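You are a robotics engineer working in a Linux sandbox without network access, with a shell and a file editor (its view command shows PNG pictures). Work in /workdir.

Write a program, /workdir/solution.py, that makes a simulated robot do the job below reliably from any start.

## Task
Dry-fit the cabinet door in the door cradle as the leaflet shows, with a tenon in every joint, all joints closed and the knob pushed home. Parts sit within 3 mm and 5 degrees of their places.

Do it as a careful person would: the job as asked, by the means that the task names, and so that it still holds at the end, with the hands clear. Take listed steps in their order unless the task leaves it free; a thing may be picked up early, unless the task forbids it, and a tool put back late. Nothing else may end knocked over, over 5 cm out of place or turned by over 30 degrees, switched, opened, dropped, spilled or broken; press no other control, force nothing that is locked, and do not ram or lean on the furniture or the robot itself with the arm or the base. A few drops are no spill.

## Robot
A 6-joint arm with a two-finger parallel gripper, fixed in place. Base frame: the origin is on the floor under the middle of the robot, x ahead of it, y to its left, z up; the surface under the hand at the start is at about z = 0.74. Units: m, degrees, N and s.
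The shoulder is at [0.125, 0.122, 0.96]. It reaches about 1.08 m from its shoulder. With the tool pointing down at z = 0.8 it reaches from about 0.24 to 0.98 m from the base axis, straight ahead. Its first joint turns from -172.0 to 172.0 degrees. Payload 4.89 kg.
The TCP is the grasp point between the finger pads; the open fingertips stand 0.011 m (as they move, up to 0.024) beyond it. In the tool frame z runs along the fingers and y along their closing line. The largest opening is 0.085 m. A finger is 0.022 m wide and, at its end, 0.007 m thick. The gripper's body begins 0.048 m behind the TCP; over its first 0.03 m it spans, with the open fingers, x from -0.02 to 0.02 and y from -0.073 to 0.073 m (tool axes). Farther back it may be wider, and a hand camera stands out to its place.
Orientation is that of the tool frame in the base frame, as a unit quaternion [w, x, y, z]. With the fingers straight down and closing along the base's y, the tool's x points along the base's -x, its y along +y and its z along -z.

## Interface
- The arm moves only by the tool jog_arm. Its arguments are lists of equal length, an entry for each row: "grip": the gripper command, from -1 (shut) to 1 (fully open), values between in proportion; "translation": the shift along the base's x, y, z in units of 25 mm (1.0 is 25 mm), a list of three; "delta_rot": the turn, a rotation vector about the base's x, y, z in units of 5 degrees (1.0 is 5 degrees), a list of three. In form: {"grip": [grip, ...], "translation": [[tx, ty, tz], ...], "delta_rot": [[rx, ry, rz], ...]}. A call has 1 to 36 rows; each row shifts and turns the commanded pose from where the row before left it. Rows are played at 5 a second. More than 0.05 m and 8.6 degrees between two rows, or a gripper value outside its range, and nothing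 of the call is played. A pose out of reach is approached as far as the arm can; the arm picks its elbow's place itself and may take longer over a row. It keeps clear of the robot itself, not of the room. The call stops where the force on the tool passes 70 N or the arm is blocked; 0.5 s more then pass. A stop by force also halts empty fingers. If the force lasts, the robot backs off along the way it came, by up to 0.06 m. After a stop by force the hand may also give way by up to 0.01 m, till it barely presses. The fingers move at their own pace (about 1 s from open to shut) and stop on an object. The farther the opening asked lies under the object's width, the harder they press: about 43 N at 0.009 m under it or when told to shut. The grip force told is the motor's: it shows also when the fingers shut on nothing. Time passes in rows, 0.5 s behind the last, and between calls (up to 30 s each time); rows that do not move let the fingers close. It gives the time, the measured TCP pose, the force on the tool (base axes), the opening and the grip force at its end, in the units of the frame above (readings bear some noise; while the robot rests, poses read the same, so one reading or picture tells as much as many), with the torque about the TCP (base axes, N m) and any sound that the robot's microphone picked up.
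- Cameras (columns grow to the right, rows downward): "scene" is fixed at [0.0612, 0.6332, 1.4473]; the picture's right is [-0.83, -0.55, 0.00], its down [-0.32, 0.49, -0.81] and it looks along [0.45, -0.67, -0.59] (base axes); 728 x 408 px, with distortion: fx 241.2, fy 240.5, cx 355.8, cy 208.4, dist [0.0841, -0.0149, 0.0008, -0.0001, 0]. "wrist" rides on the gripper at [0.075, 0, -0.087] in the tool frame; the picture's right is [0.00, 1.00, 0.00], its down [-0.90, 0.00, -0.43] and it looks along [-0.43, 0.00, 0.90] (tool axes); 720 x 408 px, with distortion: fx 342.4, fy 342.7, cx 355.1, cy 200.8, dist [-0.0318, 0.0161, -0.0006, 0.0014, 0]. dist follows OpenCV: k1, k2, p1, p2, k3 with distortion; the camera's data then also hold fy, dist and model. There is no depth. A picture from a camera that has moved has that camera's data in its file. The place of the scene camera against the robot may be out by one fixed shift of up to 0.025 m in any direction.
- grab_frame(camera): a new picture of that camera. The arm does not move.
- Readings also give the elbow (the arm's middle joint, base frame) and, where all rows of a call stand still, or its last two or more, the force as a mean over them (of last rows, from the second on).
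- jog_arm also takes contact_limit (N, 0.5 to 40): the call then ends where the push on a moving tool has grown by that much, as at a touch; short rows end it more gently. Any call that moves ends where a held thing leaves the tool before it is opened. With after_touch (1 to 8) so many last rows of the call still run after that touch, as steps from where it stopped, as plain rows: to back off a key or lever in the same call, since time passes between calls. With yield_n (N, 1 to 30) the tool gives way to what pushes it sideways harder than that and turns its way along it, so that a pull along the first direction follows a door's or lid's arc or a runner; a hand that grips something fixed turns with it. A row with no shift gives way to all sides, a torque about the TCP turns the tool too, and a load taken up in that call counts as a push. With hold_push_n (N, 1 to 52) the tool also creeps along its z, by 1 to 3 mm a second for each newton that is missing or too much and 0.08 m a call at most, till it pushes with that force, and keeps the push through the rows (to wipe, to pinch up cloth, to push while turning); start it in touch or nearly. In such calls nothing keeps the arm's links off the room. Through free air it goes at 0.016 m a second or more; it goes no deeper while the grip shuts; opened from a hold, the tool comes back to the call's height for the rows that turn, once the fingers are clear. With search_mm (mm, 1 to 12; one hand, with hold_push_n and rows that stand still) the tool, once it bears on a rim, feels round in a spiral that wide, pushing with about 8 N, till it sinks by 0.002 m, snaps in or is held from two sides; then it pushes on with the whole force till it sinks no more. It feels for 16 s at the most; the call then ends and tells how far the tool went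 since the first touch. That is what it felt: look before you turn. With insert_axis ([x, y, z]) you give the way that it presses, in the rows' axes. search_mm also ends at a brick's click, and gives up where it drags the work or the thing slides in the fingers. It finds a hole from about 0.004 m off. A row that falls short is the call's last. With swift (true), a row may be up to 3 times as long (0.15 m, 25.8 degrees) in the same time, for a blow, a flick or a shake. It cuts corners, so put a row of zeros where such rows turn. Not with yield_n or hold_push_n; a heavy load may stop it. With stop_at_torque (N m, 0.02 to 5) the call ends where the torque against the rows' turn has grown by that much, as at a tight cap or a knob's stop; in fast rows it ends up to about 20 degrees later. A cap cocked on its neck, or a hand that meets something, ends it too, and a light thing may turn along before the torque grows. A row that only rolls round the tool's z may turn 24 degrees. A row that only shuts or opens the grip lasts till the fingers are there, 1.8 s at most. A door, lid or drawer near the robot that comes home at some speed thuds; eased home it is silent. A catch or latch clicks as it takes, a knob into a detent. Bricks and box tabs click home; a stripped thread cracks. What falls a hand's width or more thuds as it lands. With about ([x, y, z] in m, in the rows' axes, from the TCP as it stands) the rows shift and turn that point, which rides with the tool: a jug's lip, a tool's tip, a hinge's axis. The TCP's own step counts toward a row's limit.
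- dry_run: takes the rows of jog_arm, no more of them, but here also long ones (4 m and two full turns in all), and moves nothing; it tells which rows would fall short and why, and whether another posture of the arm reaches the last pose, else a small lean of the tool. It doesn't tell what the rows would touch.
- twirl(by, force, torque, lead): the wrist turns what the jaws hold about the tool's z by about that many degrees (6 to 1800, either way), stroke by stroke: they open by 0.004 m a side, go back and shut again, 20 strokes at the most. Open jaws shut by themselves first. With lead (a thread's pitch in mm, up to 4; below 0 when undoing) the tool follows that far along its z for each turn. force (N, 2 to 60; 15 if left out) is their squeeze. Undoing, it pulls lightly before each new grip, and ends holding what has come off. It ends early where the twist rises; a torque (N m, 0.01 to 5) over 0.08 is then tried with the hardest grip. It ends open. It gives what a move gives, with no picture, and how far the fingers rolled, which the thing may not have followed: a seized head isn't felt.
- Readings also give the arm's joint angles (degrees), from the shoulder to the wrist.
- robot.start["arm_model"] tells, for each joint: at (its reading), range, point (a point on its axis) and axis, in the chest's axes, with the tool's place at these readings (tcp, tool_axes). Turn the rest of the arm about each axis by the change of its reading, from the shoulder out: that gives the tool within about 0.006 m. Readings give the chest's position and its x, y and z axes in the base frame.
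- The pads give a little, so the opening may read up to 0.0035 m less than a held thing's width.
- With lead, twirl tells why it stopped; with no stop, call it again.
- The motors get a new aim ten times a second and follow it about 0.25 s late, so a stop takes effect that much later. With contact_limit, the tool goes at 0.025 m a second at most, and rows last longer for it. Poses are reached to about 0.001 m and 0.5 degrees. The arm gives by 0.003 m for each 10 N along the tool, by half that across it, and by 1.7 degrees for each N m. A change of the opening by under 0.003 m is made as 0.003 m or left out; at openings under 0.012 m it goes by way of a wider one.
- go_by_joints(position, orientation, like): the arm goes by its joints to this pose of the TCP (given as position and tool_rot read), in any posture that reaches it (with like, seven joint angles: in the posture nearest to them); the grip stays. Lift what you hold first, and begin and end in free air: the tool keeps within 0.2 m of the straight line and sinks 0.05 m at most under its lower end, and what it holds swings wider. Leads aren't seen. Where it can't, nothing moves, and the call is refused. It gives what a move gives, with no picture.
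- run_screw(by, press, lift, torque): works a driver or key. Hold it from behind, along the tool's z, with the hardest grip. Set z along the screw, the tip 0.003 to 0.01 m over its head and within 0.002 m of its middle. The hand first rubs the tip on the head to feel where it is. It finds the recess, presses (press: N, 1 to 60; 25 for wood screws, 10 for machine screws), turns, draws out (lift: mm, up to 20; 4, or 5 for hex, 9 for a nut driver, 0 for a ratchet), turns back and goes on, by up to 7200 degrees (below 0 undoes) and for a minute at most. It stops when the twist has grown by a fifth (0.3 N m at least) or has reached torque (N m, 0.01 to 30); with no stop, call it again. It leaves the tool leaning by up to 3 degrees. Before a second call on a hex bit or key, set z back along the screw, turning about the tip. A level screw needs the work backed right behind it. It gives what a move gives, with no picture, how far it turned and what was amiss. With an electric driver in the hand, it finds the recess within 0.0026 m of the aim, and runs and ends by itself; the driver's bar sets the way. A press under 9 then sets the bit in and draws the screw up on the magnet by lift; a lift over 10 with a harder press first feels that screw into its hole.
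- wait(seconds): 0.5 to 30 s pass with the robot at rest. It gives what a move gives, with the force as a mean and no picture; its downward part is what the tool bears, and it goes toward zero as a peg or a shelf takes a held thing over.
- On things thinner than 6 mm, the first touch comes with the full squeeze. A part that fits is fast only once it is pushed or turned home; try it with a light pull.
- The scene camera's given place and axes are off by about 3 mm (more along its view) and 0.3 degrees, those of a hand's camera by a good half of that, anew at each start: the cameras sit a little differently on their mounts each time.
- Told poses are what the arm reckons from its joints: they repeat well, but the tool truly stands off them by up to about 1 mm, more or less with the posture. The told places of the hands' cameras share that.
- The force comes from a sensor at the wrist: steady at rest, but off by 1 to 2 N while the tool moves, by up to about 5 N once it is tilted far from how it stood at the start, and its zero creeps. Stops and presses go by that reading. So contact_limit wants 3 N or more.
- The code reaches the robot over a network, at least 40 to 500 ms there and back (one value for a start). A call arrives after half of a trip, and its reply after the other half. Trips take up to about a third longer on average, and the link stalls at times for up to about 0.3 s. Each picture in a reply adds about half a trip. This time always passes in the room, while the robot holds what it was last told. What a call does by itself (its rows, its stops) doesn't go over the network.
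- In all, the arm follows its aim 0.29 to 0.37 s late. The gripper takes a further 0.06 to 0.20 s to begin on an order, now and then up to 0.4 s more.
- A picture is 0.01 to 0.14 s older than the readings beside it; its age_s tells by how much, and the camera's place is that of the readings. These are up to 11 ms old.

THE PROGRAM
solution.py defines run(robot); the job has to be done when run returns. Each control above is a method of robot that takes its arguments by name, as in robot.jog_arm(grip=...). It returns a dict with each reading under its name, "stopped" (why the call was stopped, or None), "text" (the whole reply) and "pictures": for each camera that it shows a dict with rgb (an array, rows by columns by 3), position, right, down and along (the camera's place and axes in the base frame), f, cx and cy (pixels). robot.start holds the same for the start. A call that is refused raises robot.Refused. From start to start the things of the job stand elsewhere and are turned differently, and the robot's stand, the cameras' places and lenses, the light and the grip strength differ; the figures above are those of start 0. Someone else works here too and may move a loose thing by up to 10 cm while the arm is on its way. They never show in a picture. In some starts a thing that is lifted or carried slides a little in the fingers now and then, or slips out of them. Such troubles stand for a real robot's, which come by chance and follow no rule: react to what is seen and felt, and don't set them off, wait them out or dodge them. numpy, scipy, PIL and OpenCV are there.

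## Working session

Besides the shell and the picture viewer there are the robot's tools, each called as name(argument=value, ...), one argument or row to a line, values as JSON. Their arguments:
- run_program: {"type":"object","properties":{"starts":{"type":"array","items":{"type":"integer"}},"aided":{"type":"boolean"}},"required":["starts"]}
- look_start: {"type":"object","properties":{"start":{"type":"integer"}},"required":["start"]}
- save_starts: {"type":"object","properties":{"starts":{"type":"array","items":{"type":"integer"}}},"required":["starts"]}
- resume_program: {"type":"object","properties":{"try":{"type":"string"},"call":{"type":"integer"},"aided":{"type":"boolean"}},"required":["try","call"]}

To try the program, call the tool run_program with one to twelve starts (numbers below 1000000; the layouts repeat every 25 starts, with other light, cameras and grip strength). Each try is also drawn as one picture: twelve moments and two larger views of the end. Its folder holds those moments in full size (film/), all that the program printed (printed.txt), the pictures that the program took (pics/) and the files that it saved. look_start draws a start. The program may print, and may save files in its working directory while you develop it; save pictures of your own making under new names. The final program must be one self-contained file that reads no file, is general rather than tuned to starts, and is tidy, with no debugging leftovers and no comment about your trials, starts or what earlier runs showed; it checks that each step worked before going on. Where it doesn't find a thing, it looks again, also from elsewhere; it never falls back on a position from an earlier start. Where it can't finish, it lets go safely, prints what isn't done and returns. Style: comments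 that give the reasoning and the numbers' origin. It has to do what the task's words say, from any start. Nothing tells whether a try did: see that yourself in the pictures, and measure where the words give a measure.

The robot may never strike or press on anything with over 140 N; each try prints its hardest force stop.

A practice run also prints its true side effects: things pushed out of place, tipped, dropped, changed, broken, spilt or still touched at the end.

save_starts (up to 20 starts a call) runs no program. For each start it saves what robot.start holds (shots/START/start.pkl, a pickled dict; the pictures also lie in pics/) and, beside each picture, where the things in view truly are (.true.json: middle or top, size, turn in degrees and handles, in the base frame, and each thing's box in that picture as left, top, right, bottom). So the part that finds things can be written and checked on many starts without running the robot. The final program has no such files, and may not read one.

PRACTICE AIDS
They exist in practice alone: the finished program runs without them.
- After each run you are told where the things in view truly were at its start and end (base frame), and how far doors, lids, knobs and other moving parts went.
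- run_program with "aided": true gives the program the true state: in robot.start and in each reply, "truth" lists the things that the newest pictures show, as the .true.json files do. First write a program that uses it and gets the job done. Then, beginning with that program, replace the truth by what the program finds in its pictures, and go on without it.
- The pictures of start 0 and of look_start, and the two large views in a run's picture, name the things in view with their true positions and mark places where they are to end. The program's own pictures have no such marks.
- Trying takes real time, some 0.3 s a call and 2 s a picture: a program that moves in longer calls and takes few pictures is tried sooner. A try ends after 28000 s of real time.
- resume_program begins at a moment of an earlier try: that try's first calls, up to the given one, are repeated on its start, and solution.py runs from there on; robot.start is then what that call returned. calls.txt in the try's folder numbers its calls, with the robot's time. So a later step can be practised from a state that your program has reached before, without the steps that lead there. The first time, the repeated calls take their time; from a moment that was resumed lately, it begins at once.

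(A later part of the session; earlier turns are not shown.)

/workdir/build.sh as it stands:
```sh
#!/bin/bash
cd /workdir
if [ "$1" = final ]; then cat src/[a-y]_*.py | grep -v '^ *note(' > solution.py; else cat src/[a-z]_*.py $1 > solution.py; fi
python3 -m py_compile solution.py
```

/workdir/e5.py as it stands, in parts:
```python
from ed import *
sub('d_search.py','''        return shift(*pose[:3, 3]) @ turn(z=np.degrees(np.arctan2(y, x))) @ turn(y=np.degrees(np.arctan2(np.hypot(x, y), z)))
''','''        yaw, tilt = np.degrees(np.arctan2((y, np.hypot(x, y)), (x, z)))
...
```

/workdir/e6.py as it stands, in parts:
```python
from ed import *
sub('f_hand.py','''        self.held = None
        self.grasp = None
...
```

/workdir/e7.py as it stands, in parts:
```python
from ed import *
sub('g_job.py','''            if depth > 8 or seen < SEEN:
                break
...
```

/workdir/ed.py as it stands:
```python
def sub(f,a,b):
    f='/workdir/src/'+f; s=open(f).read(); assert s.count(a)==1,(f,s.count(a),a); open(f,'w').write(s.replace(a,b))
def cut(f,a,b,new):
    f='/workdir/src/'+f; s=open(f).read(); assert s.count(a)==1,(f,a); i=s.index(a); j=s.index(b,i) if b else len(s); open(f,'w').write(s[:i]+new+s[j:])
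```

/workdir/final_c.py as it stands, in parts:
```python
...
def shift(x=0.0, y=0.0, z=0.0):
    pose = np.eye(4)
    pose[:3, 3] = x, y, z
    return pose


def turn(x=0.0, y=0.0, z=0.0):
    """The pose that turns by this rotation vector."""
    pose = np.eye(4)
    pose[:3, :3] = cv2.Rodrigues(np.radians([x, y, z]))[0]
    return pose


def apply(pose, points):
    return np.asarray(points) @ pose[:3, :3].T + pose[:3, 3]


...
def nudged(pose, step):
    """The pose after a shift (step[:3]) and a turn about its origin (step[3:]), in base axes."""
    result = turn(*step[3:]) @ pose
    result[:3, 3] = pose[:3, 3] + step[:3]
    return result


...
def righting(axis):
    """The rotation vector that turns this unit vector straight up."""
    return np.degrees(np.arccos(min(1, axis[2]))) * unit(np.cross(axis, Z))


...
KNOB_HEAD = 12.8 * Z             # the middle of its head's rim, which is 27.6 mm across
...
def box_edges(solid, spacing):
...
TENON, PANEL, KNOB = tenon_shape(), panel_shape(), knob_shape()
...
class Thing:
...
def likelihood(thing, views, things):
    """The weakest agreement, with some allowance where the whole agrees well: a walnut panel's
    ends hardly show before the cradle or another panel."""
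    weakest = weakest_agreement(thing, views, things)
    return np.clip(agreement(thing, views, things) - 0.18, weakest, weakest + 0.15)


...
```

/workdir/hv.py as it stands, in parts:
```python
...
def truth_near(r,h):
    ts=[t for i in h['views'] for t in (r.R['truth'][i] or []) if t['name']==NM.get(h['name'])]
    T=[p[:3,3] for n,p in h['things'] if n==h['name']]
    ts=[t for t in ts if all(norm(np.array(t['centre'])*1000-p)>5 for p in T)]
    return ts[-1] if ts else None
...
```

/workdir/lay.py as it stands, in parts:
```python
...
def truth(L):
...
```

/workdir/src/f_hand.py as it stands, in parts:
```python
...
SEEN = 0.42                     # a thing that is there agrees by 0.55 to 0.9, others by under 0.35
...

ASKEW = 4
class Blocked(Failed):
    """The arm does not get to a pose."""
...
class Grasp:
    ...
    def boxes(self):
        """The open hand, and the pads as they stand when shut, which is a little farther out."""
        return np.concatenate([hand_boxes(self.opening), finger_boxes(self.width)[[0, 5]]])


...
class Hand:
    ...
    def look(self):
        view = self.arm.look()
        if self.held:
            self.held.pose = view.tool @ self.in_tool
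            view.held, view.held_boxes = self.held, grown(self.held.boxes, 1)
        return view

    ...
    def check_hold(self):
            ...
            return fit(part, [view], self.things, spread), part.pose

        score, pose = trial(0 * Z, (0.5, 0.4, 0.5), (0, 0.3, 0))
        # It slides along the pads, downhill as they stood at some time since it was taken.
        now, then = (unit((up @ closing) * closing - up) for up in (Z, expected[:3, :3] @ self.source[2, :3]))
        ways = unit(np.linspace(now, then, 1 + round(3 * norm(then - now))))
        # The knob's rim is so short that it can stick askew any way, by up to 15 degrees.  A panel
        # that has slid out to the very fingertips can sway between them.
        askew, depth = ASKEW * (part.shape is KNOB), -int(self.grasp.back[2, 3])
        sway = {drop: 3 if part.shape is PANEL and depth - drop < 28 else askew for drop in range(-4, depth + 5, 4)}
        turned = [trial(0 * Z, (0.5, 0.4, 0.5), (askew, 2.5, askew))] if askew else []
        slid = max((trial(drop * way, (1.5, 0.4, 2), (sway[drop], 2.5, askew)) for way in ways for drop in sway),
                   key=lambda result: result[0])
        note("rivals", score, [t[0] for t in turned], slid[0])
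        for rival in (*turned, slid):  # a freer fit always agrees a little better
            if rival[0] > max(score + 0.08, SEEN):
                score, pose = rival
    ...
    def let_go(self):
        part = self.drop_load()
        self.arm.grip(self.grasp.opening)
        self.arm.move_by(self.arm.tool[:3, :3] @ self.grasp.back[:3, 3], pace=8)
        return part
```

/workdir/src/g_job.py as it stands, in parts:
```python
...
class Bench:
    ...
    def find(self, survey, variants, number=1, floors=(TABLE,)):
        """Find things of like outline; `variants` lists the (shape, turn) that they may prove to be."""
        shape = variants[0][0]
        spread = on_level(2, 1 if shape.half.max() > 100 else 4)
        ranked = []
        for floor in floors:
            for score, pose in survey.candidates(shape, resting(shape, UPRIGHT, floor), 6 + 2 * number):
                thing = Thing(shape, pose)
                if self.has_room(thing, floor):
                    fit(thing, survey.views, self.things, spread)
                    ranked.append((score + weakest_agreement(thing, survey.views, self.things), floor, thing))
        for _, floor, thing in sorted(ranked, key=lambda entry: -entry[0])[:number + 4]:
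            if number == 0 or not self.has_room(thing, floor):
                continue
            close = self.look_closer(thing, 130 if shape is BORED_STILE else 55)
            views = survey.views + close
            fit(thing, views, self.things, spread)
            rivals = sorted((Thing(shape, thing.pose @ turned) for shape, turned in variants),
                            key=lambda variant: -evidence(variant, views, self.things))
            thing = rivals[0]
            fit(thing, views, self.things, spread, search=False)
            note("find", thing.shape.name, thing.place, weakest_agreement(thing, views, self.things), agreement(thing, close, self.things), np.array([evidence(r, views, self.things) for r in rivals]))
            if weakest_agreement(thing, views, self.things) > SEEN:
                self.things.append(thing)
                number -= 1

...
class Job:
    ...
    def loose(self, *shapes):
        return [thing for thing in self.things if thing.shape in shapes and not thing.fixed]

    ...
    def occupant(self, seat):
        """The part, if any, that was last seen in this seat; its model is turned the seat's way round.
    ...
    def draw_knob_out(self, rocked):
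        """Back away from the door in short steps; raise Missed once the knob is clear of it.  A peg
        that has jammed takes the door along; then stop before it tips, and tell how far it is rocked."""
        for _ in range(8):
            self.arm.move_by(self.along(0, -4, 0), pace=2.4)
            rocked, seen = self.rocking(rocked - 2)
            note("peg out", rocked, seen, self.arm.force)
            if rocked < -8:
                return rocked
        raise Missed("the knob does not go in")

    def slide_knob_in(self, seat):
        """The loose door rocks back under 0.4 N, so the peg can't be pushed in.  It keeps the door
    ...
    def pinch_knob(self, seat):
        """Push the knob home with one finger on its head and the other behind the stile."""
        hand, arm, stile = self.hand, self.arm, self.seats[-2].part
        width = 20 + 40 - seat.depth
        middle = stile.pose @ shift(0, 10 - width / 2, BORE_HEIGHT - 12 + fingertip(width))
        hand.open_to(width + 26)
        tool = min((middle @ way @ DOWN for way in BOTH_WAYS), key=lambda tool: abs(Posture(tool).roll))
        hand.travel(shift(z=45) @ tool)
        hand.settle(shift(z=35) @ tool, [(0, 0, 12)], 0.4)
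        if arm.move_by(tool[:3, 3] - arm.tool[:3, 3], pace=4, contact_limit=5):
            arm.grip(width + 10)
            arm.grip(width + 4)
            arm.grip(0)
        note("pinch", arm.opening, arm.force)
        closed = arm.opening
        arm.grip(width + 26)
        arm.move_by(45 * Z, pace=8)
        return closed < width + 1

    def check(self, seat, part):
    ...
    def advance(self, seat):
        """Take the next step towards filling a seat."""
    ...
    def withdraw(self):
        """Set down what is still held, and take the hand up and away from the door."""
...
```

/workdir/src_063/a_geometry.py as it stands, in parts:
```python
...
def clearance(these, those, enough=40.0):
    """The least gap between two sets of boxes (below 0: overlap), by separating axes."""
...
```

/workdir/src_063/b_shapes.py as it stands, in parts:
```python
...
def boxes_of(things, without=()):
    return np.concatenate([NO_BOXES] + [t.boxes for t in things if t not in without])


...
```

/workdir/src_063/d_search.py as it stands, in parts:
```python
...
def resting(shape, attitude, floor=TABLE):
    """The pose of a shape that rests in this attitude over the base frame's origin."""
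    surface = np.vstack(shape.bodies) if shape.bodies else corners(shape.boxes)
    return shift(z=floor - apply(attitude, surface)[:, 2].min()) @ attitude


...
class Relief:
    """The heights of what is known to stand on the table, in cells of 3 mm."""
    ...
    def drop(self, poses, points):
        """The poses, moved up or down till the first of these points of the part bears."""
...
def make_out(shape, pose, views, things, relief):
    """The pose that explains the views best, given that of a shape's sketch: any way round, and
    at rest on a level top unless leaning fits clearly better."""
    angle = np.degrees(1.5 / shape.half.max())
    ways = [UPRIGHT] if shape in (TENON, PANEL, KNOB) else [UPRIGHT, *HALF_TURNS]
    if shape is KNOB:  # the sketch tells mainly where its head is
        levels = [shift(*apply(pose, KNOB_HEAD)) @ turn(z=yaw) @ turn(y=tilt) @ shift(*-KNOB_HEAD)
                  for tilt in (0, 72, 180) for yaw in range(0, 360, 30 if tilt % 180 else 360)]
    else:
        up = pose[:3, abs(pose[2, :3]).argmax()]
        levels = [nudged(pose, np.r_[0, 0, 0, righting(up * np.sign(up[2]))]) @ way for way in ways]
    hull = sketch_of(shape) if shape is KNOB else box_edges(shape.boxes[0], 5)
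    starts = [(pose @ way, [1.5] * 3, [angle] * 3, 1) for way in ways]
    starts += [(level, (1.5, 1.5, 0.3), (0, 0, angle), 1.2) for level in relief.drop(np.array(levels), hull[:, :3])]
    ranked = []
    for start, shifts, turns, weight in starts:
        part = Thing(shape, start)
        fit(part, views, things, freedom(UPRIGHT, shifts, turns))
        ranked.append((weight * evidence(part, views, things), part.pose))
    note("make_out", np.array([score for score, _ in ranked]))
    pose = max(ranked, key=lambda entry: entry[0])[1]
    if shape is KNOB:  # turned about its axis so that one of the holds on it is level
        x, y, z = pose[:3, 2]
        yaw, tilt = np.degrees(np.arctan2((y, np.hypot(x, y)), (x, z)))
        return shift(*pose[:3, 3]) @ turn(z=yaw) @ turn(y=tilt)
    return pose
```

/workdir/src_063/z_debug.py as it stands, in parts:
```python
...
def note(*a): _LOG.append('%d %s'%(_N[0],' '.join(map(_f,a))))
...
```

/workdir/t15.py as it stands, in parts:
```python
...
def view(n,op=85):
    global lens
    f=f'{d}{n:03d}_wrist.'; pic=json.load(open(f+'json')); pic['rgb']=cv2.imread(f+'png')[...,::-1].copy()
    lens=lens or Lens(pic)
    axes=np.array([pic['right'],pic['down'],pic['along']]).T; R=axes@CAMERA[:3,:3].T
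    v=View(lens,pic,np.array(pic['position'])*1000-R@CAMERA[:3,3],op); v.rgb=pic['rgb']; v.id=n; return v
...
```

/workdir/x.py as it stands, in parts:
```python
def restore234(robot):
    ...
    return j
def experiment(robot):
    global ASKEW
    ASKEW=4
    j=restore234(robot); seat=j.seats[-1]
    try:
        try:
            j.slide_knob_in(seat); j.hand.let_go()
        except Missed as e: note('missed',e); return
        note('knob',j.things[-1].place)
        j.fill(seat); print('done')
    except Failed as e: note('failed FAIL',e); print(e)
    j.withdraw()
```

```bash
cd /workdir && python3 - <<'E'
from ed import sub,cut
sub('f_hand.py','''ASKEW = 4
''','')
sub('f_hand.py','ASKEW * (part.shape is KNOB)','4 * (part.shape is KNOB)')
cut('d_search.py','''    if shape is KNOB:  # the sketch tells mainly where its head is''','''    ranked = []
    for start, shifts, turns, weight in starts''','''    if shape is KNOB:  # the sketch tells only roughly where its head is, and so what it rests on
        head, spread = apply(pose, KNOB_HEAD), ((3, 3, 0.3), (0, 0, 10))
        floor = relief.drop(shift(*head)[None], np.zeros((1, 3)))[0, 2, 3]
        rests = [resting(KNOB, turn(z=yaw) @ turn(y=tilt), floor)
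                 for tilt in (0, 72, 180) for yaw in range(0, 360, 30 if tilt % 180 else 360)]
        levels = [shift(*(head - apply(rest, KNOB_HEAD))[:2]) @ rest for rest in rests]
    else:
        up, spread = pose[:3, abs(pose[2, :3]).argmax()], ((1.5, 1.5, 0.3), (0, 0, angle))
        levels = [nudged(pose, np.r_[0, 0, 0, righting(up * np.sign(up[2]))]) @ way for way in ways]
        levels = relief.drop(np.array(levels), box_edges(shape.boxes[0], 5)[:, :3])
    starts = [(pose @ way, [1.5] * 3, [angle] * 3, 1) for way in ways] + [(level, *spread, 1.2) for level in levels]
''')
sub('g_job.py','''            if rocked < -8:
''','''            if rocked < -8 and seen > SEEN:
''')
sub('g_job.py','''        return closed < width + 1
''','''        return width - 4 < closed < width + 1  # the pads give, so the opening may read 3.5 mm less
''')
E
grep -n "def make_out" -A34 src/d_search.py; cat > t19.py <<'E'
from hv import *
import importlib.util
sp=importlib.util.spec_from_file_location('old','final_c.py'); old=importlib.util.module_from_spec(sp); sp.loader.exec_module(old)
import types
og=dict(make_out.__globals__); old_mo=types.FunctionType(old.make_out.__code__,og)
names=[d.split('/')[1] for d in sorted(glob.glob('runs/*/rec.pkl'))[::-1]]
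for name in names[int(sys.argv[1])::2]:
    r=Run(name)
    for k,h in enumerate(r.R.get('hunts',[])):
        if h['name']!='knob' or h['scatter']>20 or h['result'] is None: continue
        t=truth_near(r,h)
        if not t or norm(np.array(t['centre'])*1000-h['result'][:3,3])>30: continue
        T=[Thing(SH[n],p) for n,p in h['things']]; V=[r.view(i) for i in h['views']]; rel=Relief(T); o=''
        for f in (old_mo,make_out):
            q=f(KNOB,h['result'],V,T,rel); o+=' | err %s tilt %.0f lik %.2f'%(q[:3,3]-np.array(t['centre'])*1000,np.degrees(np.arccos(q[2,2])),likelihood(Thing(KNOB,q),V,T))
        print(name,k,'true tilt',t['tilt'],'z',t['centre'][2],o,flush=True)
E
(timeout 150 python3 t19.py 0 > t19a.txt 2>&1 &); timeout 150 python3 t19.py 1 > t19b.txt 2>&1; cat t19a.txt t19b.txt
```

```text
235:def make_out(shape, pose, views, things, relief):
236-    """The pose that explains the views best, given that of a shape's sketch: any way round, and
237-    at rest on a level top unless leaning fits clearly better."""
238-    angle = np.degrees(1.5 / shape.half.max())
239-    ways = [UPRIGHT] if shape in (TENON, PANEL, KNOB) else [UPRIGHT, *HALF_TURNS]
240-    if shape is KNOB:  # the sketch tells only roughly where its head is, and so what it rests on
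241-        head, spread = apply(pose, KNOB_HEAD), ((3, 3, 0.3), (0, 0, 10))
242-        floor = relief.drop(shift(*head)[None], np.zeros((1, 3)))[0, 2, 3]
243-        rests = [resting(KNOB, turn(z=yaw) @ turn(y=tilt), floor)
244-                 for tilt in (0, 72, 180) for yaw in range(0, 360, 30 if tilt % 180 else 360)]
245-        levels = [shift(*(head - apply(rest, KNOB_HEAD))[:2]) @ rest for rest in rests]
246-    else:
247-        up, spread = pose[:3, abs(pose[2, :3]).argmax()], ((1.5, 1.5, 0.3), (0, 0, angle))
248-        levels = [nudged(pose, np.r_[0, 0, 0, righting(up * np.sign(up[2]))]) @ way for way in ways]
249-        levels = relief.drop(np.array(levels), box_edges(shape.boxes[0], 5)[:, :3])
250-    starts = [(pose @ way, [1.5] * 3, [angle] * 3, 1) for way in ways] + [(level, *spread, 1.2) for level in levels]
251-    ranked = []
252-    for start, shifts, turns, weight in starts:
253-        part = Thing(shape, start)
254-        fit(part, views, things, freedom(UPRIGHT, shifts, turns))
255-        ranked.append((weight * evidence(part, views, things), part.pose))
256-    note("make_out", np.array([score for score, _ in ranked]))
257-    pose = max(ranked, key=lambda entry: entry[0])[1]
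258-    if shape is KNOB:  # turned about its axis so that one of the holds on it is level
259-        x, y, z = pose[:3, 2]
260-        yaw, tilt = np.degrees(np.arctan2((y, np.hypot(x, y)), (x, z)))
261-        return shift(*pose[:3, 3]) @ turn(z=yaw) @ turn(y=tilt)
262-    return pose
263-
264-
060_start107 1 true tilt 0 z 0.76  | err [ 0.49 -0.38 -0.24] tilt 0 lik 0.81 | err [ 0.48 -0.38 -0.24] tilt 0 lik 0.81
050_start75 9 true tilt 0 z 0.76  | err [-0.23  0.41 -0.07] tilt 0 lik 0.81 | err [-0.17  0.35 -0.04] tilt 0 lik 0.81
048_start78 1 true tilt 72 z 0.751  | err [0.44 0.16 0.19] tilt 72 lik 0.70 | err [0.43 0.16 0.2 ] tilt 72 lik 0.70
048_start78 3 true tilt 0 z 0.76  | err [-0.12 -0.11 -0.15] tilt 0 lik 0.89 | err [-0.12 -0.11 -0.14] tilt 0 lik 0.89
043_start51 7 true tilt 0 z 0.76  | err [-0.04 -0.42 -0.13] tilt 0 lik 0.77 | err [-0.04 -0.42 -0.12] tilt 0 lik 0.77
040_start32 1 true tilt 72 z 0.751  | err [-0.56  0.17  0.31] tilt 72 lik 0.66 | err [-0.55  0.17  0.3 ] tilt 72 lik 0.66
039_start32 1 true tilt 180 z 0.76  | err [-0.37  0.35  0.24] tilt 180 lik 0.51 | err [-0.38  0.35  0.43] tilt 180 lik 0.50
039_start32 5 true tilt 180 z 0.76  | err [-0.12  0.19  0.2 ] tilt 180 lik 0.52 | err [-0.13  0.18  0.35] tilt 180 lik 0.53
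039_start32 9 true tilt 180 z 0.76  | err [-0.22  0.05 -0.08] tilt 180 lik 0.51 | err [-0.25  0.02  0.1 ] tilt 180 lik 0.51
039_start32 13 true tilt 180 z 0.76  | err [-0.26  0.01  0.2 ] tilt 180 lik 0.48 | err [-0.26 -0.    0.53] tilt 180 lik 0.49
039_start32 17 true tilt 180 z 0.76  | err [-0.16  0.08  0.74] tilt 179 lik 0.47 | err [-0.14 -0.05  0.55] tilt 180 lik 0.47
039_start32 19 true tilt 180 z 0.76  | err [0.02 0.37 0.19] tilt 180 lik 0.54 | err [0.   0.38 0.38] tilt 180 lik 0.54
039_start32 23 true tilt 180 z 0.76  | err [-0.15  0.25  0.22] tilt 180 lik 0.55 | err [-0.19  0.25  0.43] tilt 180 lik 0.56
039_start32 25 true tilt 180 z 0.76  | err [-0.09  0.05  0.16] tilt 180 lik 0.55 | err [-0.13  0.08  0.32] tilt 180 lik 0.54
039_start32 27 true tilt 180 z 0.76  | err [-0.11  0.03  0.36] tilt 180 lik 0.58 | err [-0.15  0.05  0.51] tilt 180 lik 0.59
039_start32 31 true tilt 180 z 0.76  | err [-0.16 -0.01  0.23] tilt 180 lik 0.54 | err [-0.22 -0.01  0.48] tilt 180 lik 0.56
039_start32 35 true tilt 180 z 0.76  | err [-0.17 -0.31  0.12] tilt 180 lik 0.55 | err [-0.21 -0.33  0.33] tilt 180 lik 0.55
039_start32 37 true tilt 180 z 0.76  | err [-0.25  0.71  0.38] tilt 180 lik 0.54 | err [-0.27  0.7   0.6 ] tilt 180 lik 0.55
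039_start32 41 true tilt 180 z 0.76  | err [-0.16  0.5   0.27] tilt 180 lik 0.56 | err [-0.16  0.54  0.53] tilt 180 lik 0.56
039_start32 45 true tilt 180 z 0.76  | err [-0.29  0.32  0.1 ] tilt 180 lik 0.57 | err [-0.29  0.36  0.23] tilt 180 lik 0.58
039_start32 47 true tilt 180 z 0.76  | err [-0.31  0.34  0.39] tilt 180 lik 0.55 | err [-0.31  0.34  0.59] tilt 180 lik 0.56
039_start32 51 true tilt 180 z 0.76  | err [-0.23  0.26  0.18] tilt 180 lik 0.55 | err [-0.27  0.27  0.44] tilt 180 lik 0.57
064_start234 1 true tilt 73 z 0.75  | err [-9.41 -1.59  5.83] tilt 166 lik 0.37 | err [ 0.12 -0.22 -0.22] tilt 72 lik 0.75
060_start112 13 true tilt 48 z 0.756  | err [-0.38 -0.07  0.18] tilt 47 lik 0.79 | err [-0.38 -0.07  0.18] tilt 47 lik 0.79
055_start104 1 true tilt 72 z 0.751  | err [0.63 0.47 0.21] tilt 72 lik 0.73 | err [0.63 0.46 0.2 ] tilt 72 lik 0.73
055_start104 3 true tilt 72 z 0.751  | err [ 0.13 -0.2   0.02] tilt 72 lik 0.72 | err [ 0.14 -0.18  0.02] tilt 72 lik 0.72
055_start102 3 true tilt 0 z 0.76  | err [-0.27  0.11 -0.55] tilt 0 lik 0.93 | err [-0.27  0.1  -0.56] tilt 0 lik 0.93
052_start82 1 true tilt 72 z 0.763  | err [-0.31  0.35 -0.13] tilt 72 lik 0.67 | err [-0.31  0.35 -0.13] tilt 72 lik 0.66
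052_start82 3 true tilt 72 z 0.75  | err [0.13 0.68 0.85] tilt 72 lik 0.66 | err [0.14 0.67 0.85] tilt 72 lik 0.66
052_start82 11 true tilt 72 z 0.763  | err [ 0.13  0.58 -0.55] tilt 72 lik 0.75 | err [ 0.13  0.58 -0.55] tilt 72 lik 0.75
052_start82 13 true tilt 72 z 0.751  | err [ 0.09  0.71 -0.29] tilt 72 lik 0.74 | err [ 0.09  0.71 -0.3 ] tilt 72 lik 0.74
042_start57 1 true tilt 0 z 0.76  | err [-0.43  0.56  0.  ] tilt 0 lik 0.92 | err [-0.43  0.56  0.  ] tilt 0 lik 0.92
042_start57 7 true tilt 0 z 0.76  | err [-0.07  1.02 -0.35] tilt 0 lik 0.92 | err [-0.08  1.02 -0.35] tilt 0 lik 0.92
042_start57 9 true tilt 0 z 0.76  | err [ 0.09  1.05 -0.28] tilt 0 lik 0.94 | err [ 0.09  1.04 -0.28] tilt 0 lik 0.94
042_start57 13 true tilt 180 z 0.76  | err [-0.25  1.23  0.42] tilt 180 lik 0.86 | err [-0.27  1.24  0.52] tilt 180 lik 0.86
042_start57 15 true tilt 99 z 0.755  | err [-0.42  0.38  0.05] tilt 100 lik 0.76 | err [-0.42  0.38  0.05] tilt 100 lik 0.76
039_start36 1 true tilt 71 z 0.75  | err [-0.3   0.43  1.22] tilt 72 lik 0.77 | err [-0.3   0.43  1.23] tilt 72 lik 0.77
039_start36 3 true tilt 180 z 0.76  | err [-0.45  0.54  0.19] tilt 180 lik 0.83 | err [-0.51  0.55  0.32] tilt 180 lik 0.83
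039_start36 5 true tilt 180 z 0.76  | err [ 0.35 -0.16  0.62] tilt 180 lik 0.84 | err [ 0.36 -0.16  0.66] tilt 180 lik 0.84
039_start36 7 true tilt 72 z 0.751  | err [0.32 0.26 0.06] tilt 72 lik 0.74 | err [0.33 0.26 0.06] tilt 72 lik 0.74
039_start36 9 true tilt 72 z 0.751  | err [ 0.31  0.07 -0.02] tilt 72 lik 0.73 | err [ 0.33  0.06 -0.01] tilt 72 lik 0.73
039_start29 1 true tilt 180 z 0.76  | err [-0.26  0.23  0.19] tilt 180 lik 0.77 | err [-0.36  0.26  0.34] tilt 180 lik 0.78
039_start29 3 true tilt 72 z 0.751  | err [-0.65  0.11 -0.01] tilt 72 lik 0.78 | err [-0.65  0.11 -0.01] tilt 72 lik 0.78
039_start29 5 true tilt 72 z 0.751  | err [ 0.    0.17 -0.04] tilt 72 lik 0.77 | err [-0.03  0.17 -0.03] tilt 72 lik 0.76
038_start36 4 true tilt 180 z 0.76  | err [-0.21  0.12  0.54] tilt 180 lik 0.80 | err [-0.19  0.16  0.48] tilt 180 lik 0.80
```

```bash
cd /workdir && python3 - <<'E'
s=open('x.py').read()
s=s[:s.index('def experiment')]+'''def experiment(robot):
    j=restore234(robot); seat=j.seats[-1]; h=j.hand
    h.in_tool=shift(-2.39,3.4,0.34)@h.in_tool; h.check_hold=lambda: None
    n=[0]; rk=j.rocking
    def rocking(e):
        n[0]+=1; r,s=rk(e); return r,(s if n[0]<7 else 0)
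    j.rocking=rocking; j.draw_knob_out=lambda r: r
    try:
        j.slide_knob_in(seat); h.let_go(); note('knob',j.things[-1].place,clearance(boxes_of(j.loose(KNOB)), j.seats[-2].part.boxes))
        h.look(); note('truth',str([(t['centre'],t.get('tilt')) for t in robot.truth[-1] if 'knob' in t['name']]))
        j.advance(seat); print('home',j.knob_home,j.occupant(seat) is not None)
    except Failed as e: note('failed FAIL',e); print(e)
    j.withdraw()
'''
open('x.py','w').write(s)
E
./build.sh x.py
```

```text
(no output)
```

resume_program(
  try="063_start234",
  call=892,
  aided=true,
)

```text
start 234: the program ran to its end; ended at 1355 s after 60 calls; force stops 0; side effects: none; picture: runs/066_start234/film.png
truly, at the start (base frame, m): plain door stile middle [0.559, -0.024, 0.762], turned 76.0 degrees; bored door stile middle [0.469, 0.054, 0.762], turned -88.0 degrees; door end rail middle [0.604, 0.178, 0.795], turned 135.0 degrees; beech tenon middle [0.711, -0.325, 0.772], turned -75.0 degrees; beech tenon middle [0.781, -0.373, 0.772], turned -75.0 degrees; twin-grooved rail middle [0.848, 0.241, 0.795], turned 14.0 degrees; beech tenon middle [0.728, -0.387, 0.772], turned -75.0 degrees; beech tenon middle [0.817, -0.297, 0.772], turned -75.0 degrees; door end rail middle [0.559, 0.399, 0.795], turned 108.0 degrees; beech tenon middle [0.764, -0.311, 0.772], turned -75.0 degrees; beech tenon middle [0.834, -0.358, 0.772], turned -75.0 degrees; walnut door panel middle [0.71, 0.3, 0.81], turned -90.0 degrees; walnut door panel middle [0.77, 0.3, 0.81], turned -90.0 degrees; walnut door knob middle [0.821, -0.086, 0.76], turned -123.0 degrees; tenon block middle [0.744, -0.35, 0.752], turned -75.0 degrees
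truly, at the end (base frame, m): plain door stile middle [0.71, 0.0, 0.774], turned 90.0 degrees; bored door stile middle [0.71, 0.0, 0.929], turned -90.0 degrees; door end rail middle [0.711, 0.126, 0.852], turned -91.0 degrees; twin-grooved rail middle [0.71, 0.0, 0.852], turned -90.0 degrees; door end rail middle [0.709, -0.126, 0.852], turned 90.0 degrees; walnut door panel middle [0.71, 0.063, 0.851], turned -90.0 degrees; walnut door panel middle [0.71, -0.063, 0.851], turned -90.0 degrees; walnut door knob middle [0.694, 0.001, 0.938], turned -97.0 degrees
home True True
cpu 1 MB 107 seats 13
```

```bash
cd /workdir; cut -c1-170 runs/066_start234/log.txt | head -40; ./build.sh final && python3 lint.py; awk 'length>120' solution.py; diff final_c.py solution.py
```

```text
904 peg [-0.23 2.86 -0.90] rocked 1.68 depth 1.18 [0.35 -0.00 -0.20] 0.92
907 peg [-0.13 3.76 -0.20] rocked 3.13 depth 0.62 [0.12 -0.00 -0.17] 0.93
910 peg [-1.03 3.76 -1.20] rocked 2.98 depth 0.78 [0.48 -0.00 -0.44] 0.94
913 peg [0.27 3.96 -1.20] rocked 1.84 depth 2.12 [-0.07 -0.00 -0.52] 0.93
916 peg [0.47 5.86 -1.30] rocked 3.55 depth 2.31 [-1.47 -0.00 0.51] 0.93
919 peg [-0.33 6.06 -1.40] rocked 2.23 depth 3.83 [0.56 -0.00 0.47] 0.94
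922 peg [-0.33 5.76 -1.50] rocked 1.28 depth 4.48 [-0.11 -0.00 -0.05] 0
925 knob [685.56 0.50 936.97] -4.59
927 truth [([0.684, 0.002, 0.935], 100)]
943 pinch 46.20 [-1.48 -1.76 8.58]
951 check 0.78 [-0.57 -1.00 1.22] [0.68 -0.82 0.00]
undefined set()
921,923c921,926
<     if shape is KNOB:  # the sketch tells mainly where its head is
<         levels = [shift(*apply(pose, KNOB_HEAD)) @ turn(z=yaw) @ turn(y=tilt) @ shift(*-KNOB_HEAD)
<                   for tilt in (0, 72, 180) for yaw in range(0, 360, 30 if tilt % 180 else 360)]
---
>     if shape is KNOB:  # the sketch tells only roughly where its head is, and so what it rests on
>         head, spread = apply(pose, KNOB_HEAD), ((3, 3, 0.3), (0, 0, 10))
>         floor = relief.drop(shift(*head)[None], np.zeros((1, 3)))[0, 2, 3]
>         rests = [resting(KNOB, turn(z=yaw) @ turn(y=tilt), floor)
>                  for tilt in (0, 72, 180) for yaw in range(0, 360, 30 if tilt % 180 else 360)]
>         levels = [shift(*(head - apply(rest, KNOB_HEAD))[:2]) @ rest for rest in rests]
925c928
<         up = pose[:3, abs(pose[2, :3]).argmax()]
---
>         up, spread = pose[:3, abs(pose[2, :3]).argmax()], ((1.5, 1.5, 0.3), (0, 0, angle))
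927,929c930,931
<     hull = sketch_of(shape) if shape is KNOB else box_edges(shape.boxes[0], 5)
<     starts = [(pose @ way, [1.5] * 3, [angle] * 3, 1) for way in ways]
<     starts += [(level, (1.5, 1.5, 0.3), (0, 0, angle), 1.2) for level in relief.drop(np.array(levels), hull[:, :3])]
---
>         levels = relief.drop(np.array(levels), box_edges(shape.boxes[0], 5)[:, :3])
>     starts = [(pose @ way, [1.5] * 3, [angle] * 3, 1) for way in ways] + [(level, *spread, 1.2) for level in levels]
1446c1448
<         def trial(slide, shifts, pitch, sway):
---
>         def trial(slide, shifts, turns):
1448c1450
<             spread = freedom(view.tool, shifts, (max(roll, sway), pitch, roll), pads - part.place)
---
>             spread = freedom(view.tool, shifts, np.maximum(turns, (roll, 0, roll)), pads - part.place)
1451c1453
<         score, pose = trial(0 * Z, (0.5, 0.4, 0.5), 0.3, 0)
---
>         score, pose = trial(0 * Z, (0.5, 0.4, 0.5), (0, 0.3, 0))
1455,1459c1457,1467
<         # A panel that has slid out to the very fingertips can sway between them.
<         depth = -int(self.grasp.back[2, 3])
<         slid = max((trial(drop * way, (1.5, 0.4, 2), 2.5, 3 * (part.shape is PANEL and depth - drop < 28))
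<                     for way in ways for drop in range(-4, depth + 5, 4)), key=lambda result: result[0])
<         part.pose = slid[1] if slid[0] > max(score + 0.08, SEEN) else pose
---
>         # The knob's rim is so short that it can stick askew any way, by up to 15 degrees.  A panel
>         # that has slid out to the very fingertips can sway between them.
>         askew, depth = 4 * (part.shape is KNOB), -int(self.grasp.back[2, 3])
>         sway = {drop: 3 if part.shape is PANEL and depth - drop < 28 else askew for drop in range(-4, depth + 5, 4)}
>         turned = [trial(0 * Z, (0.5, 0.4, 0.5), (askew, 2.5, askew))] if askew else []
>         slid = max((trial(drop * way, (1.5, 0.4, 2), (sway[drop], 2.5, askew)) for way in ways for drop in sway),
>                    key=lambda result: result[0])
>         for rival in (*turned, slid):  # a freer fit always agrees a little better
>             if rival[0] > max(score + 0.08, SEEN):
>                 score, pose = rival
>         part.pose = pose
1899,1901c1907,1909
<     def occupant(self, seat, short=0.0):
<         """The part, if any, that was last seen in this seat or up to `short` mm short of home.
<         Its model is turned the seat's way round.  The task allows 3 mm and 5 degrees."""
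---
>     def occupant(self, seat):
>         """The part, if any, that was last seen in this seat; its model is turned the seat's way round.
>         The task allows 3 mm and 5 degrees."""
1905d1912
<             off += seat.way * np.clip(-off @ seat.way, 0, short)
2283a2291,2307
>     def rocking(self, expected):
>         """How far the door's top is rocked back, and how well the picture bears that out."""
>         upright = self.seats[-2].part.pose
>         stile = Thing(BORED_STILE, upright @ shift(y=expected))
>         seen = fit(stile, [self.hand.look()], self.loose(KNOB), freedom(upright, (0.5, 2.5, 0.3), (1, 0.1, 0.2)))
>         return (inv(upright) @ stile.pose)[1, 3], seen
> 
>     def draw_knob_out(self, rocked):
>         """Back away from the door in short steps; raise Missed once the knob is clear of it.  A peg
>         that has jammed takes the door along; then stop before it tips, and tell how far it is rocked."""
>         for _ in range(8):
>             self.arm.move_by(self.along(0, -4, 0), pace=2.4)
>             rocked, seen = self.rocking(rocked - 2)
>             if rocked < -8 and seen > SEEN:
>                 return rocked
>         raise Missed("the knob does not go in")
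> 
2288c2312
<         hand, arm, stile = self.hand, self.arm, self.seats[-2].part
---
>         hand, arm = self.hand, self.arm
2296c2320
<         entry, upright = self.tool_at_entry(seat), stile.pose
---
>         entry = self.tool_at_entry(seat)
2306,2308c2330
<             rocking = Thing(stile.shape, upright @ shift(y=2))
<             seen = fit(rocking, [hand.look()], self.loose(KNOB), freedom(upright, (0.5, 2.5, 0.3), (1, 0.1, 0.2)))
<             rocked = (inv(upright) @ rocking.pose)[1, 3]
---
>             rocked, seen = self.rocking(2)
2327,2329c2349,2350
<         if sunk < 6.5:  # not deep enough to carry the knob's weight
<             arm.move_by(self.along(0, -35, 0), pace=2)
<             raise Missed("the knob does not go in")
---
>         if sunk < 6.5:  # not surely deep enough to carry the knob's weight, unless it has jammed
>             rocked = self.draw_knob_out(rocked)
2348c2369
<         return closed < width + 1
---
>         return width - 4 < closed < width + 1  # the pads give, so the opening may read 3.5 mm less
2371c2392
<         elif seat.shape is KNOB and (knob := self.occupant(seat, short=9)):
---
>         elif seat.shape is KNOB and clearance(boxes_of(self.loose(KNOB)), self.seats[-2].part.boxes) < -1:
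2373c2394
<             self.check(seat, knob)
---
>             self.check(seat, *self.loose(KNOB))
```

```bash
cd /workdir && grep -h " pinch " runs/*/log.txt | awk '{print $3}' | sort -n | awk '{a[NR]=$1} END{print NR, a[1],a[2],a[3],a[NR-1],a[NR]}'; python3 - <<'E'
from ed import sub
sub('f_hand.py','''        # The knob's rim is so short that it can stick askew any way, by up to 15 degrees.  A panel
        # that has slid out to the very fingertips can sway between them.
''','''        # The knob's rim, 7.5 mm long and 27.6 mm across, can stick askew any way by up to 15 degrees.
        # A panel that has slid out to the very fingertips can sway between them.
''')
sub('g_job.py','''            if rocked < -8 and seen > SEEN:
''','''            if rocked < -8 and seen > SEEN:  # its weight still lies within its joints' 20 mm shoulders
''')
sub('g_job.py','''        """Back away from the door in short steps; raise Missed once the knob is clear of it.  A peg
        that has jammed takes the door along; then stop before it tips, and tell how far it is rocked."""
''','''        """Back away from the door in short steps, and raise Missed once the knob is clear of it.  If the
        peg has jammed and takes the door along, stop before the door tips and tell how far it is rocked."""
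''')
E
./build.sh final && python3 lint.py; awk 'length>120' solution.py; cp solution.py final_d.py; grep -nE "open\(|truth|pickle|note\(" solution.py
```

```text
35 45.10 45.10 45.10 46.10 46.20
undefined set()
```

run_program(
  starts=[259,237,248,236,232],
  aided=false,
)

```text
start 259: the program ran to its end; ended at 1292 s after 992 calls; force stops 0; side effects: none; picture: runs/067_start259/film.png
truly, at the start (base frame, m): plain door stile middle [0.559, -0.025, 0.762], turned 76.0 degrees; bored door stile middle [0.469, 0.053, 0.762], turned -88.0 degrees; door end rail middle [0.604, 0.178, 0.795], turned 135.0 degrees; beech tenon middle [0.711, -0.325, 0.772], turned -75.0 degrees; beech tenon middle [0.781, -0.373, 0.772], turned -75.0 degrees; twin-grooved rail middle [0.849, 0.241, 0.795], turned 13.0 degrees; beech tenon middle [0.728, -0.387, 0.772], turned -75.0 degrees; beech tenon middle [0.817, -0.297, 0.772], turned -75.0 degrees; door end rail middle [0.559, 0.399, 0.795], turned 108.0 degrees; beech tenon middle [0.764, -0.311, 0.772], turned -75.0 degrees; beech tenon middle [0.834, -0.359, 0.772], turned -75.0 degrees; walnut door panel middle [0.71, 0.3, 0.81], turned -90.0 degrees; walnut door panel middle [0.77, 0.3, 0.81], turned -90.0 degrees; walnut door knob middle [0.821, -0.086, 0.76], turned -123.0 degrees; rail stand middle [0.65, 0.3, 0.752], turned -90.0 degrees
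truly, at the end (base frame, m): plain door stile middle [0.71, 0.001, 0.774], turned 90.0 degrees; bored door stile middle [0.71, 0.0, 0.93], turned -90.0 degrees; door end rail middle [0.71, 0.127, 0.852], turned -90.0 degrees; twin-grooved rail middle [0.71, 0.001, 0.852], turned -90.0 degrees; door end rail middle [0.71, -0.126, 0.852], turned 91.0 degrees; walnut door panel middle [0.71, 0.063, 0.851], turned -90.0 degrees; walnut door panel middle [0.71, -0.063, 0.851], turned -90.0 degrees; walnut door knob middle [0.694, 0.0, 0.938], turned -94.0 degrees
The door is fitted together and the knob is home.

start 237: the program ran to its end; ended at 1387 s after 975 calls; force stops 0; side effects: none; picture: runs/067_start237/film.png
truly, at the start (base frame, m): plain door stile middle [0.668, -0.198, 0.762], turned -92.0 degrees; bored door stile middle [0.557, -0.247, 0.762], turned -92.0 degrees; door end rail middle [0.578, 0.127, 0.795], turned -98.0 degrees; beech tenon middle [0.691, -0.448, 0.772], turned -84.0 degrees; beech tenon middle [0.753, -0.505, 0.772], turned -84.0 degrees; twin-grooved rail middle [0.837, -0.043, 0.795], turned -110.0 degrees; beech tenon middle [0.698, -0.511, 0.772], turned -84.0 degrees; beech tenon middle [0.8, -0.436, 0.772], turned -84.0 degrees; door end rail middle [0.557, 0.017, 0.795], turned -148.0 degrees; beech tenon middle [0.746, -0.442, 0.772], turned -84.0 degrees; beech tenon middle [0.807, -0.499, 0.772], turned -84.0 degrees; walnut door panel middle [0.81, 0.085, 0.81], turned -94.0 degrees; walnut door panel middle [0.869, 0.081, 0.81], turned -94.0 degrees; walnut door knob middle [0.662, -0.581, 0.76], turned 87.0 degrees; rail stand middle [0.75, 0.089, 0.752], turned -94.0 degrees
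truly, at the end (base frame, m): plain door stile middle [0.76, -0.2, 0.774], turned -90.0 degrees; bored door stile middle [0.76, -0.201, 0.929], turned -90.0 degrees; door end rail middle [0.76, -0.073, 0.852], turned -90.0 degrees; twin-grooved rail middle [0.76, -0.201, 0.852], turned -91.0 degrees; door end rail middle [0.76, -0.328, 0.852], turned 90.0 degrees; walnut door panel middle [0.76, -0.138, 0.851], turned -90.0 degrees; walnut door panel middle [0.76, -0.265, 0.851], turned -90.0 degrees; walnut door knob middle [0.743, -0.201, 0.937], turned -105.0 degrees
The door is fitted together and the knob is home.

start 248: the program ran to its end; ended at 1439 s after 982 calls; force stops 0; side effects: none; picture: runs/067_start248/film.png
truly, at the start (base frame, m): plain door stile middle [0.711, -0.071, 0.762], turned 89.0 degrees; bored door stile middle [0.657, -0.001, 0.762], turned -91.0 degrees; door end rail middle [0.976, 0.136, 0.795], turned 135.0 degrees; beech tenon middle [0.708, -0.278, 0.772], turned -95.0 degrees; beech tenon middle [0.757, -0.346, 0.772], turned -95.0 degrees; twin-grooved rail middle [0.726, 0.445, 0.795], turned -167.0 degrees; beech tenon middle [0.703, -0.341, 0.772], turned -95.0 degrees; beech tenon middle [0.818, -0.287, 0.772], turned -95.0 degrees; door end rail middle [0.821, 0.426, 0.795], turned -112.0 degrees; beech tenon middle [0.763, -0.282, 0.772], turned -95.0 degrees; beech tenon middle [0.812, -0.351, 0.772], turned -95.0 degrees; walnut door panel middle [0.86, 0.3, 0.81], turned -90.0 degrees; walnut door panel middle [0.92, 0.3, 0.81], turned -90.0 degrees; walnut door knob middle [0.899, -0.245, 0.76], turned -108.0 degrees; tenon block middle [0.73, -0.312, 0.752], turned -95.0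 degrees
truly, at the end (base frame, m): plain door stile middle [0.859, -0.001, 0.774], turned 90.0 degrees; bored door stile middle [0.86, -0.001, 0.929], turned -90.0 degrees; door end rail middle [0.859, -0.127, 0.852], turned 90.0 degrees; twin-grooved rail middle [0.859, -0.001, 0.852], turned 90.0 degrees; door end rail middle [0.859, 0.126, 0.852], turned -90.0 degrees; walnut door panel middle [0.859, 0.063, 0.851], turned -90.0 degrees; walnut door panel middle [0.859, -0.064, 0.851], turned -90.0 degrees; walnut door knob middle [0.843, -0.001, 0.937], turned 90.0 degrees
The door is fitted together and the knob is home.

start 236: the program ran to its end; ended at 1296 s after 957 calls; force stops 0; side effects: none; picture: runs/067_start236/film.png
truly, at the start (base frame, m): plain door stile middle [0.681, -0.075, 0.762], turned -101.0 degrees; bored door stile middle [0.604, -0.207, 0.762], turned -93.0 degrees; door end rail middle [0.84, 0.405, 0.795], turned 92.0 degrees; beech tenon middle [0.725, -0.268, 0.772], turned -90.0 degrees; beech tenon middle [0.78, -0.332, 0.772], turned -90.0 degrees; twin-grooved rail middle [0.917, 0.01, 0.795], turned 27.0 degrees; beech tenon middle [0.725, -0.332, 0.772], turned -90.0 degrees; beech tenon middle [0.835, -0.268, 0.772], turned -90.0 degrees; door end rail middle [0.959, 0.117, 0.795], turned -126.0 degrees; beech tenon middle [0.78, -0.268, 0.772], turned -90.0 degrees; beech tenon middle [0.835, -0.332, 0.772], turned -90.0 degrees; walnut door panel middle [0.854, 0.26, 0.81], turned -96.0 degrees; walnut door panel middle [0.913, 0.253, 0.81], turned -96.0 degrees; walnut door knob middle [0.718, -0.424, 0.76], turned 121.0 degrees; rail stand middle [0.794, 0.266, 0.752], turned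 -96.0 degrees
truly, at the end (base frame, m): plain door stile middle [0.81, 0.001, 0.774], turned -90.0 degrees; bored door stile middle [0.81, 0.0, 0.929], turned -90.0 degrees; door end rail middle [0.81, -0.127, 0.852], turned 90.0 degrees; twin-grooved rail middle [0.81, 0.0, 0.852], turned 89.0 degrees; door end rail middle [0.809, 0.127, 0.852], turned -90.0 degrees; walnut door panel middle [0.81, 0.064, 0.851], turned -90.0 degrees; walnut door panel middle [0.81, -0.063, 0.851], turned -90.0 degrees; walnut door knob middle [0.794, 0.0, 0.938], turned 88.0 degrees
The door is fitted together and the knob is home.

start 232: the program ran to its end; ended at 1459 s after 1091 calls; force stops 0; side effects: none; picture: runs/067_start232/film.png
truly, at the start (base frame, m): plain door stile middle [0.539, -0.04, 0.762], turned -101.0 degrees; bored door stile middle [0.45, -0.214, 0.762], turned -97.0 degrees; door end rail middle [0.44, 0.17, 0.795], turned -128.0 degrees; beech tenon middle [0.59, -0.414, 0.772], turned -54.0 degrees; twin-grooved rail middle [0.524, 0.363, 0.795], turned -92.0 degrees; beech tenon middle [0.628, -0.466, 0.772], turned -54.0 degrees; beech tenon middle [0.679, -0.349, 0.772], turned -54.0 degrees; door end rail middle [0.726, 0.104, 0.795], turned 137.0 degrees; beech tenon middle [0.717, -0.401, 0.772], turned -54.0 degrees; walnut door panel middle [0.735, 0.246, 0.81], turned -94.0 degrees; walnut door panel middle [0.795, 0.242, 0.81], turned -94.0 degrees; walnut door knob middle [0.651, -0.071, 0.772], turned 33.0 degrees; tenon block middle [0.629, -0.425, 0.752], turned -54.0 degrees
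truly, at the end (base frame, m): plain door stile middle [0.66, -0.101, 0.774], turned -90.0 degrees; bored door stile middle [0.66, -0.1, 0.93], turned -90.0 degrees; door end rail middle [0.661, 0.027, 0.852], turned -90.0 degrees; twin-grooved rail middle [0.66, -0.101, 0.852], turned -90.0 degrees; door end rail middle [0.661, -0.227, 0.852], turned 89.0 degrees; walnut door panel middle [0.66, -0.038, 0.851], turned -90.0 degrees; walnut door panel middle [0.661, -0.164, 0.851], turned -90.0 degrees; walnut door knob middle [0.644, -0.1, 0.938], turned -92.0 degrees
Searching: the knob is not where it was seen.
The door is fitted together and the knob is home.
```

```bash
cd /workdir; cmp solution.py final_d.py && echo same; wc -l solution.py
```

```text
same
2466 solution.py
```

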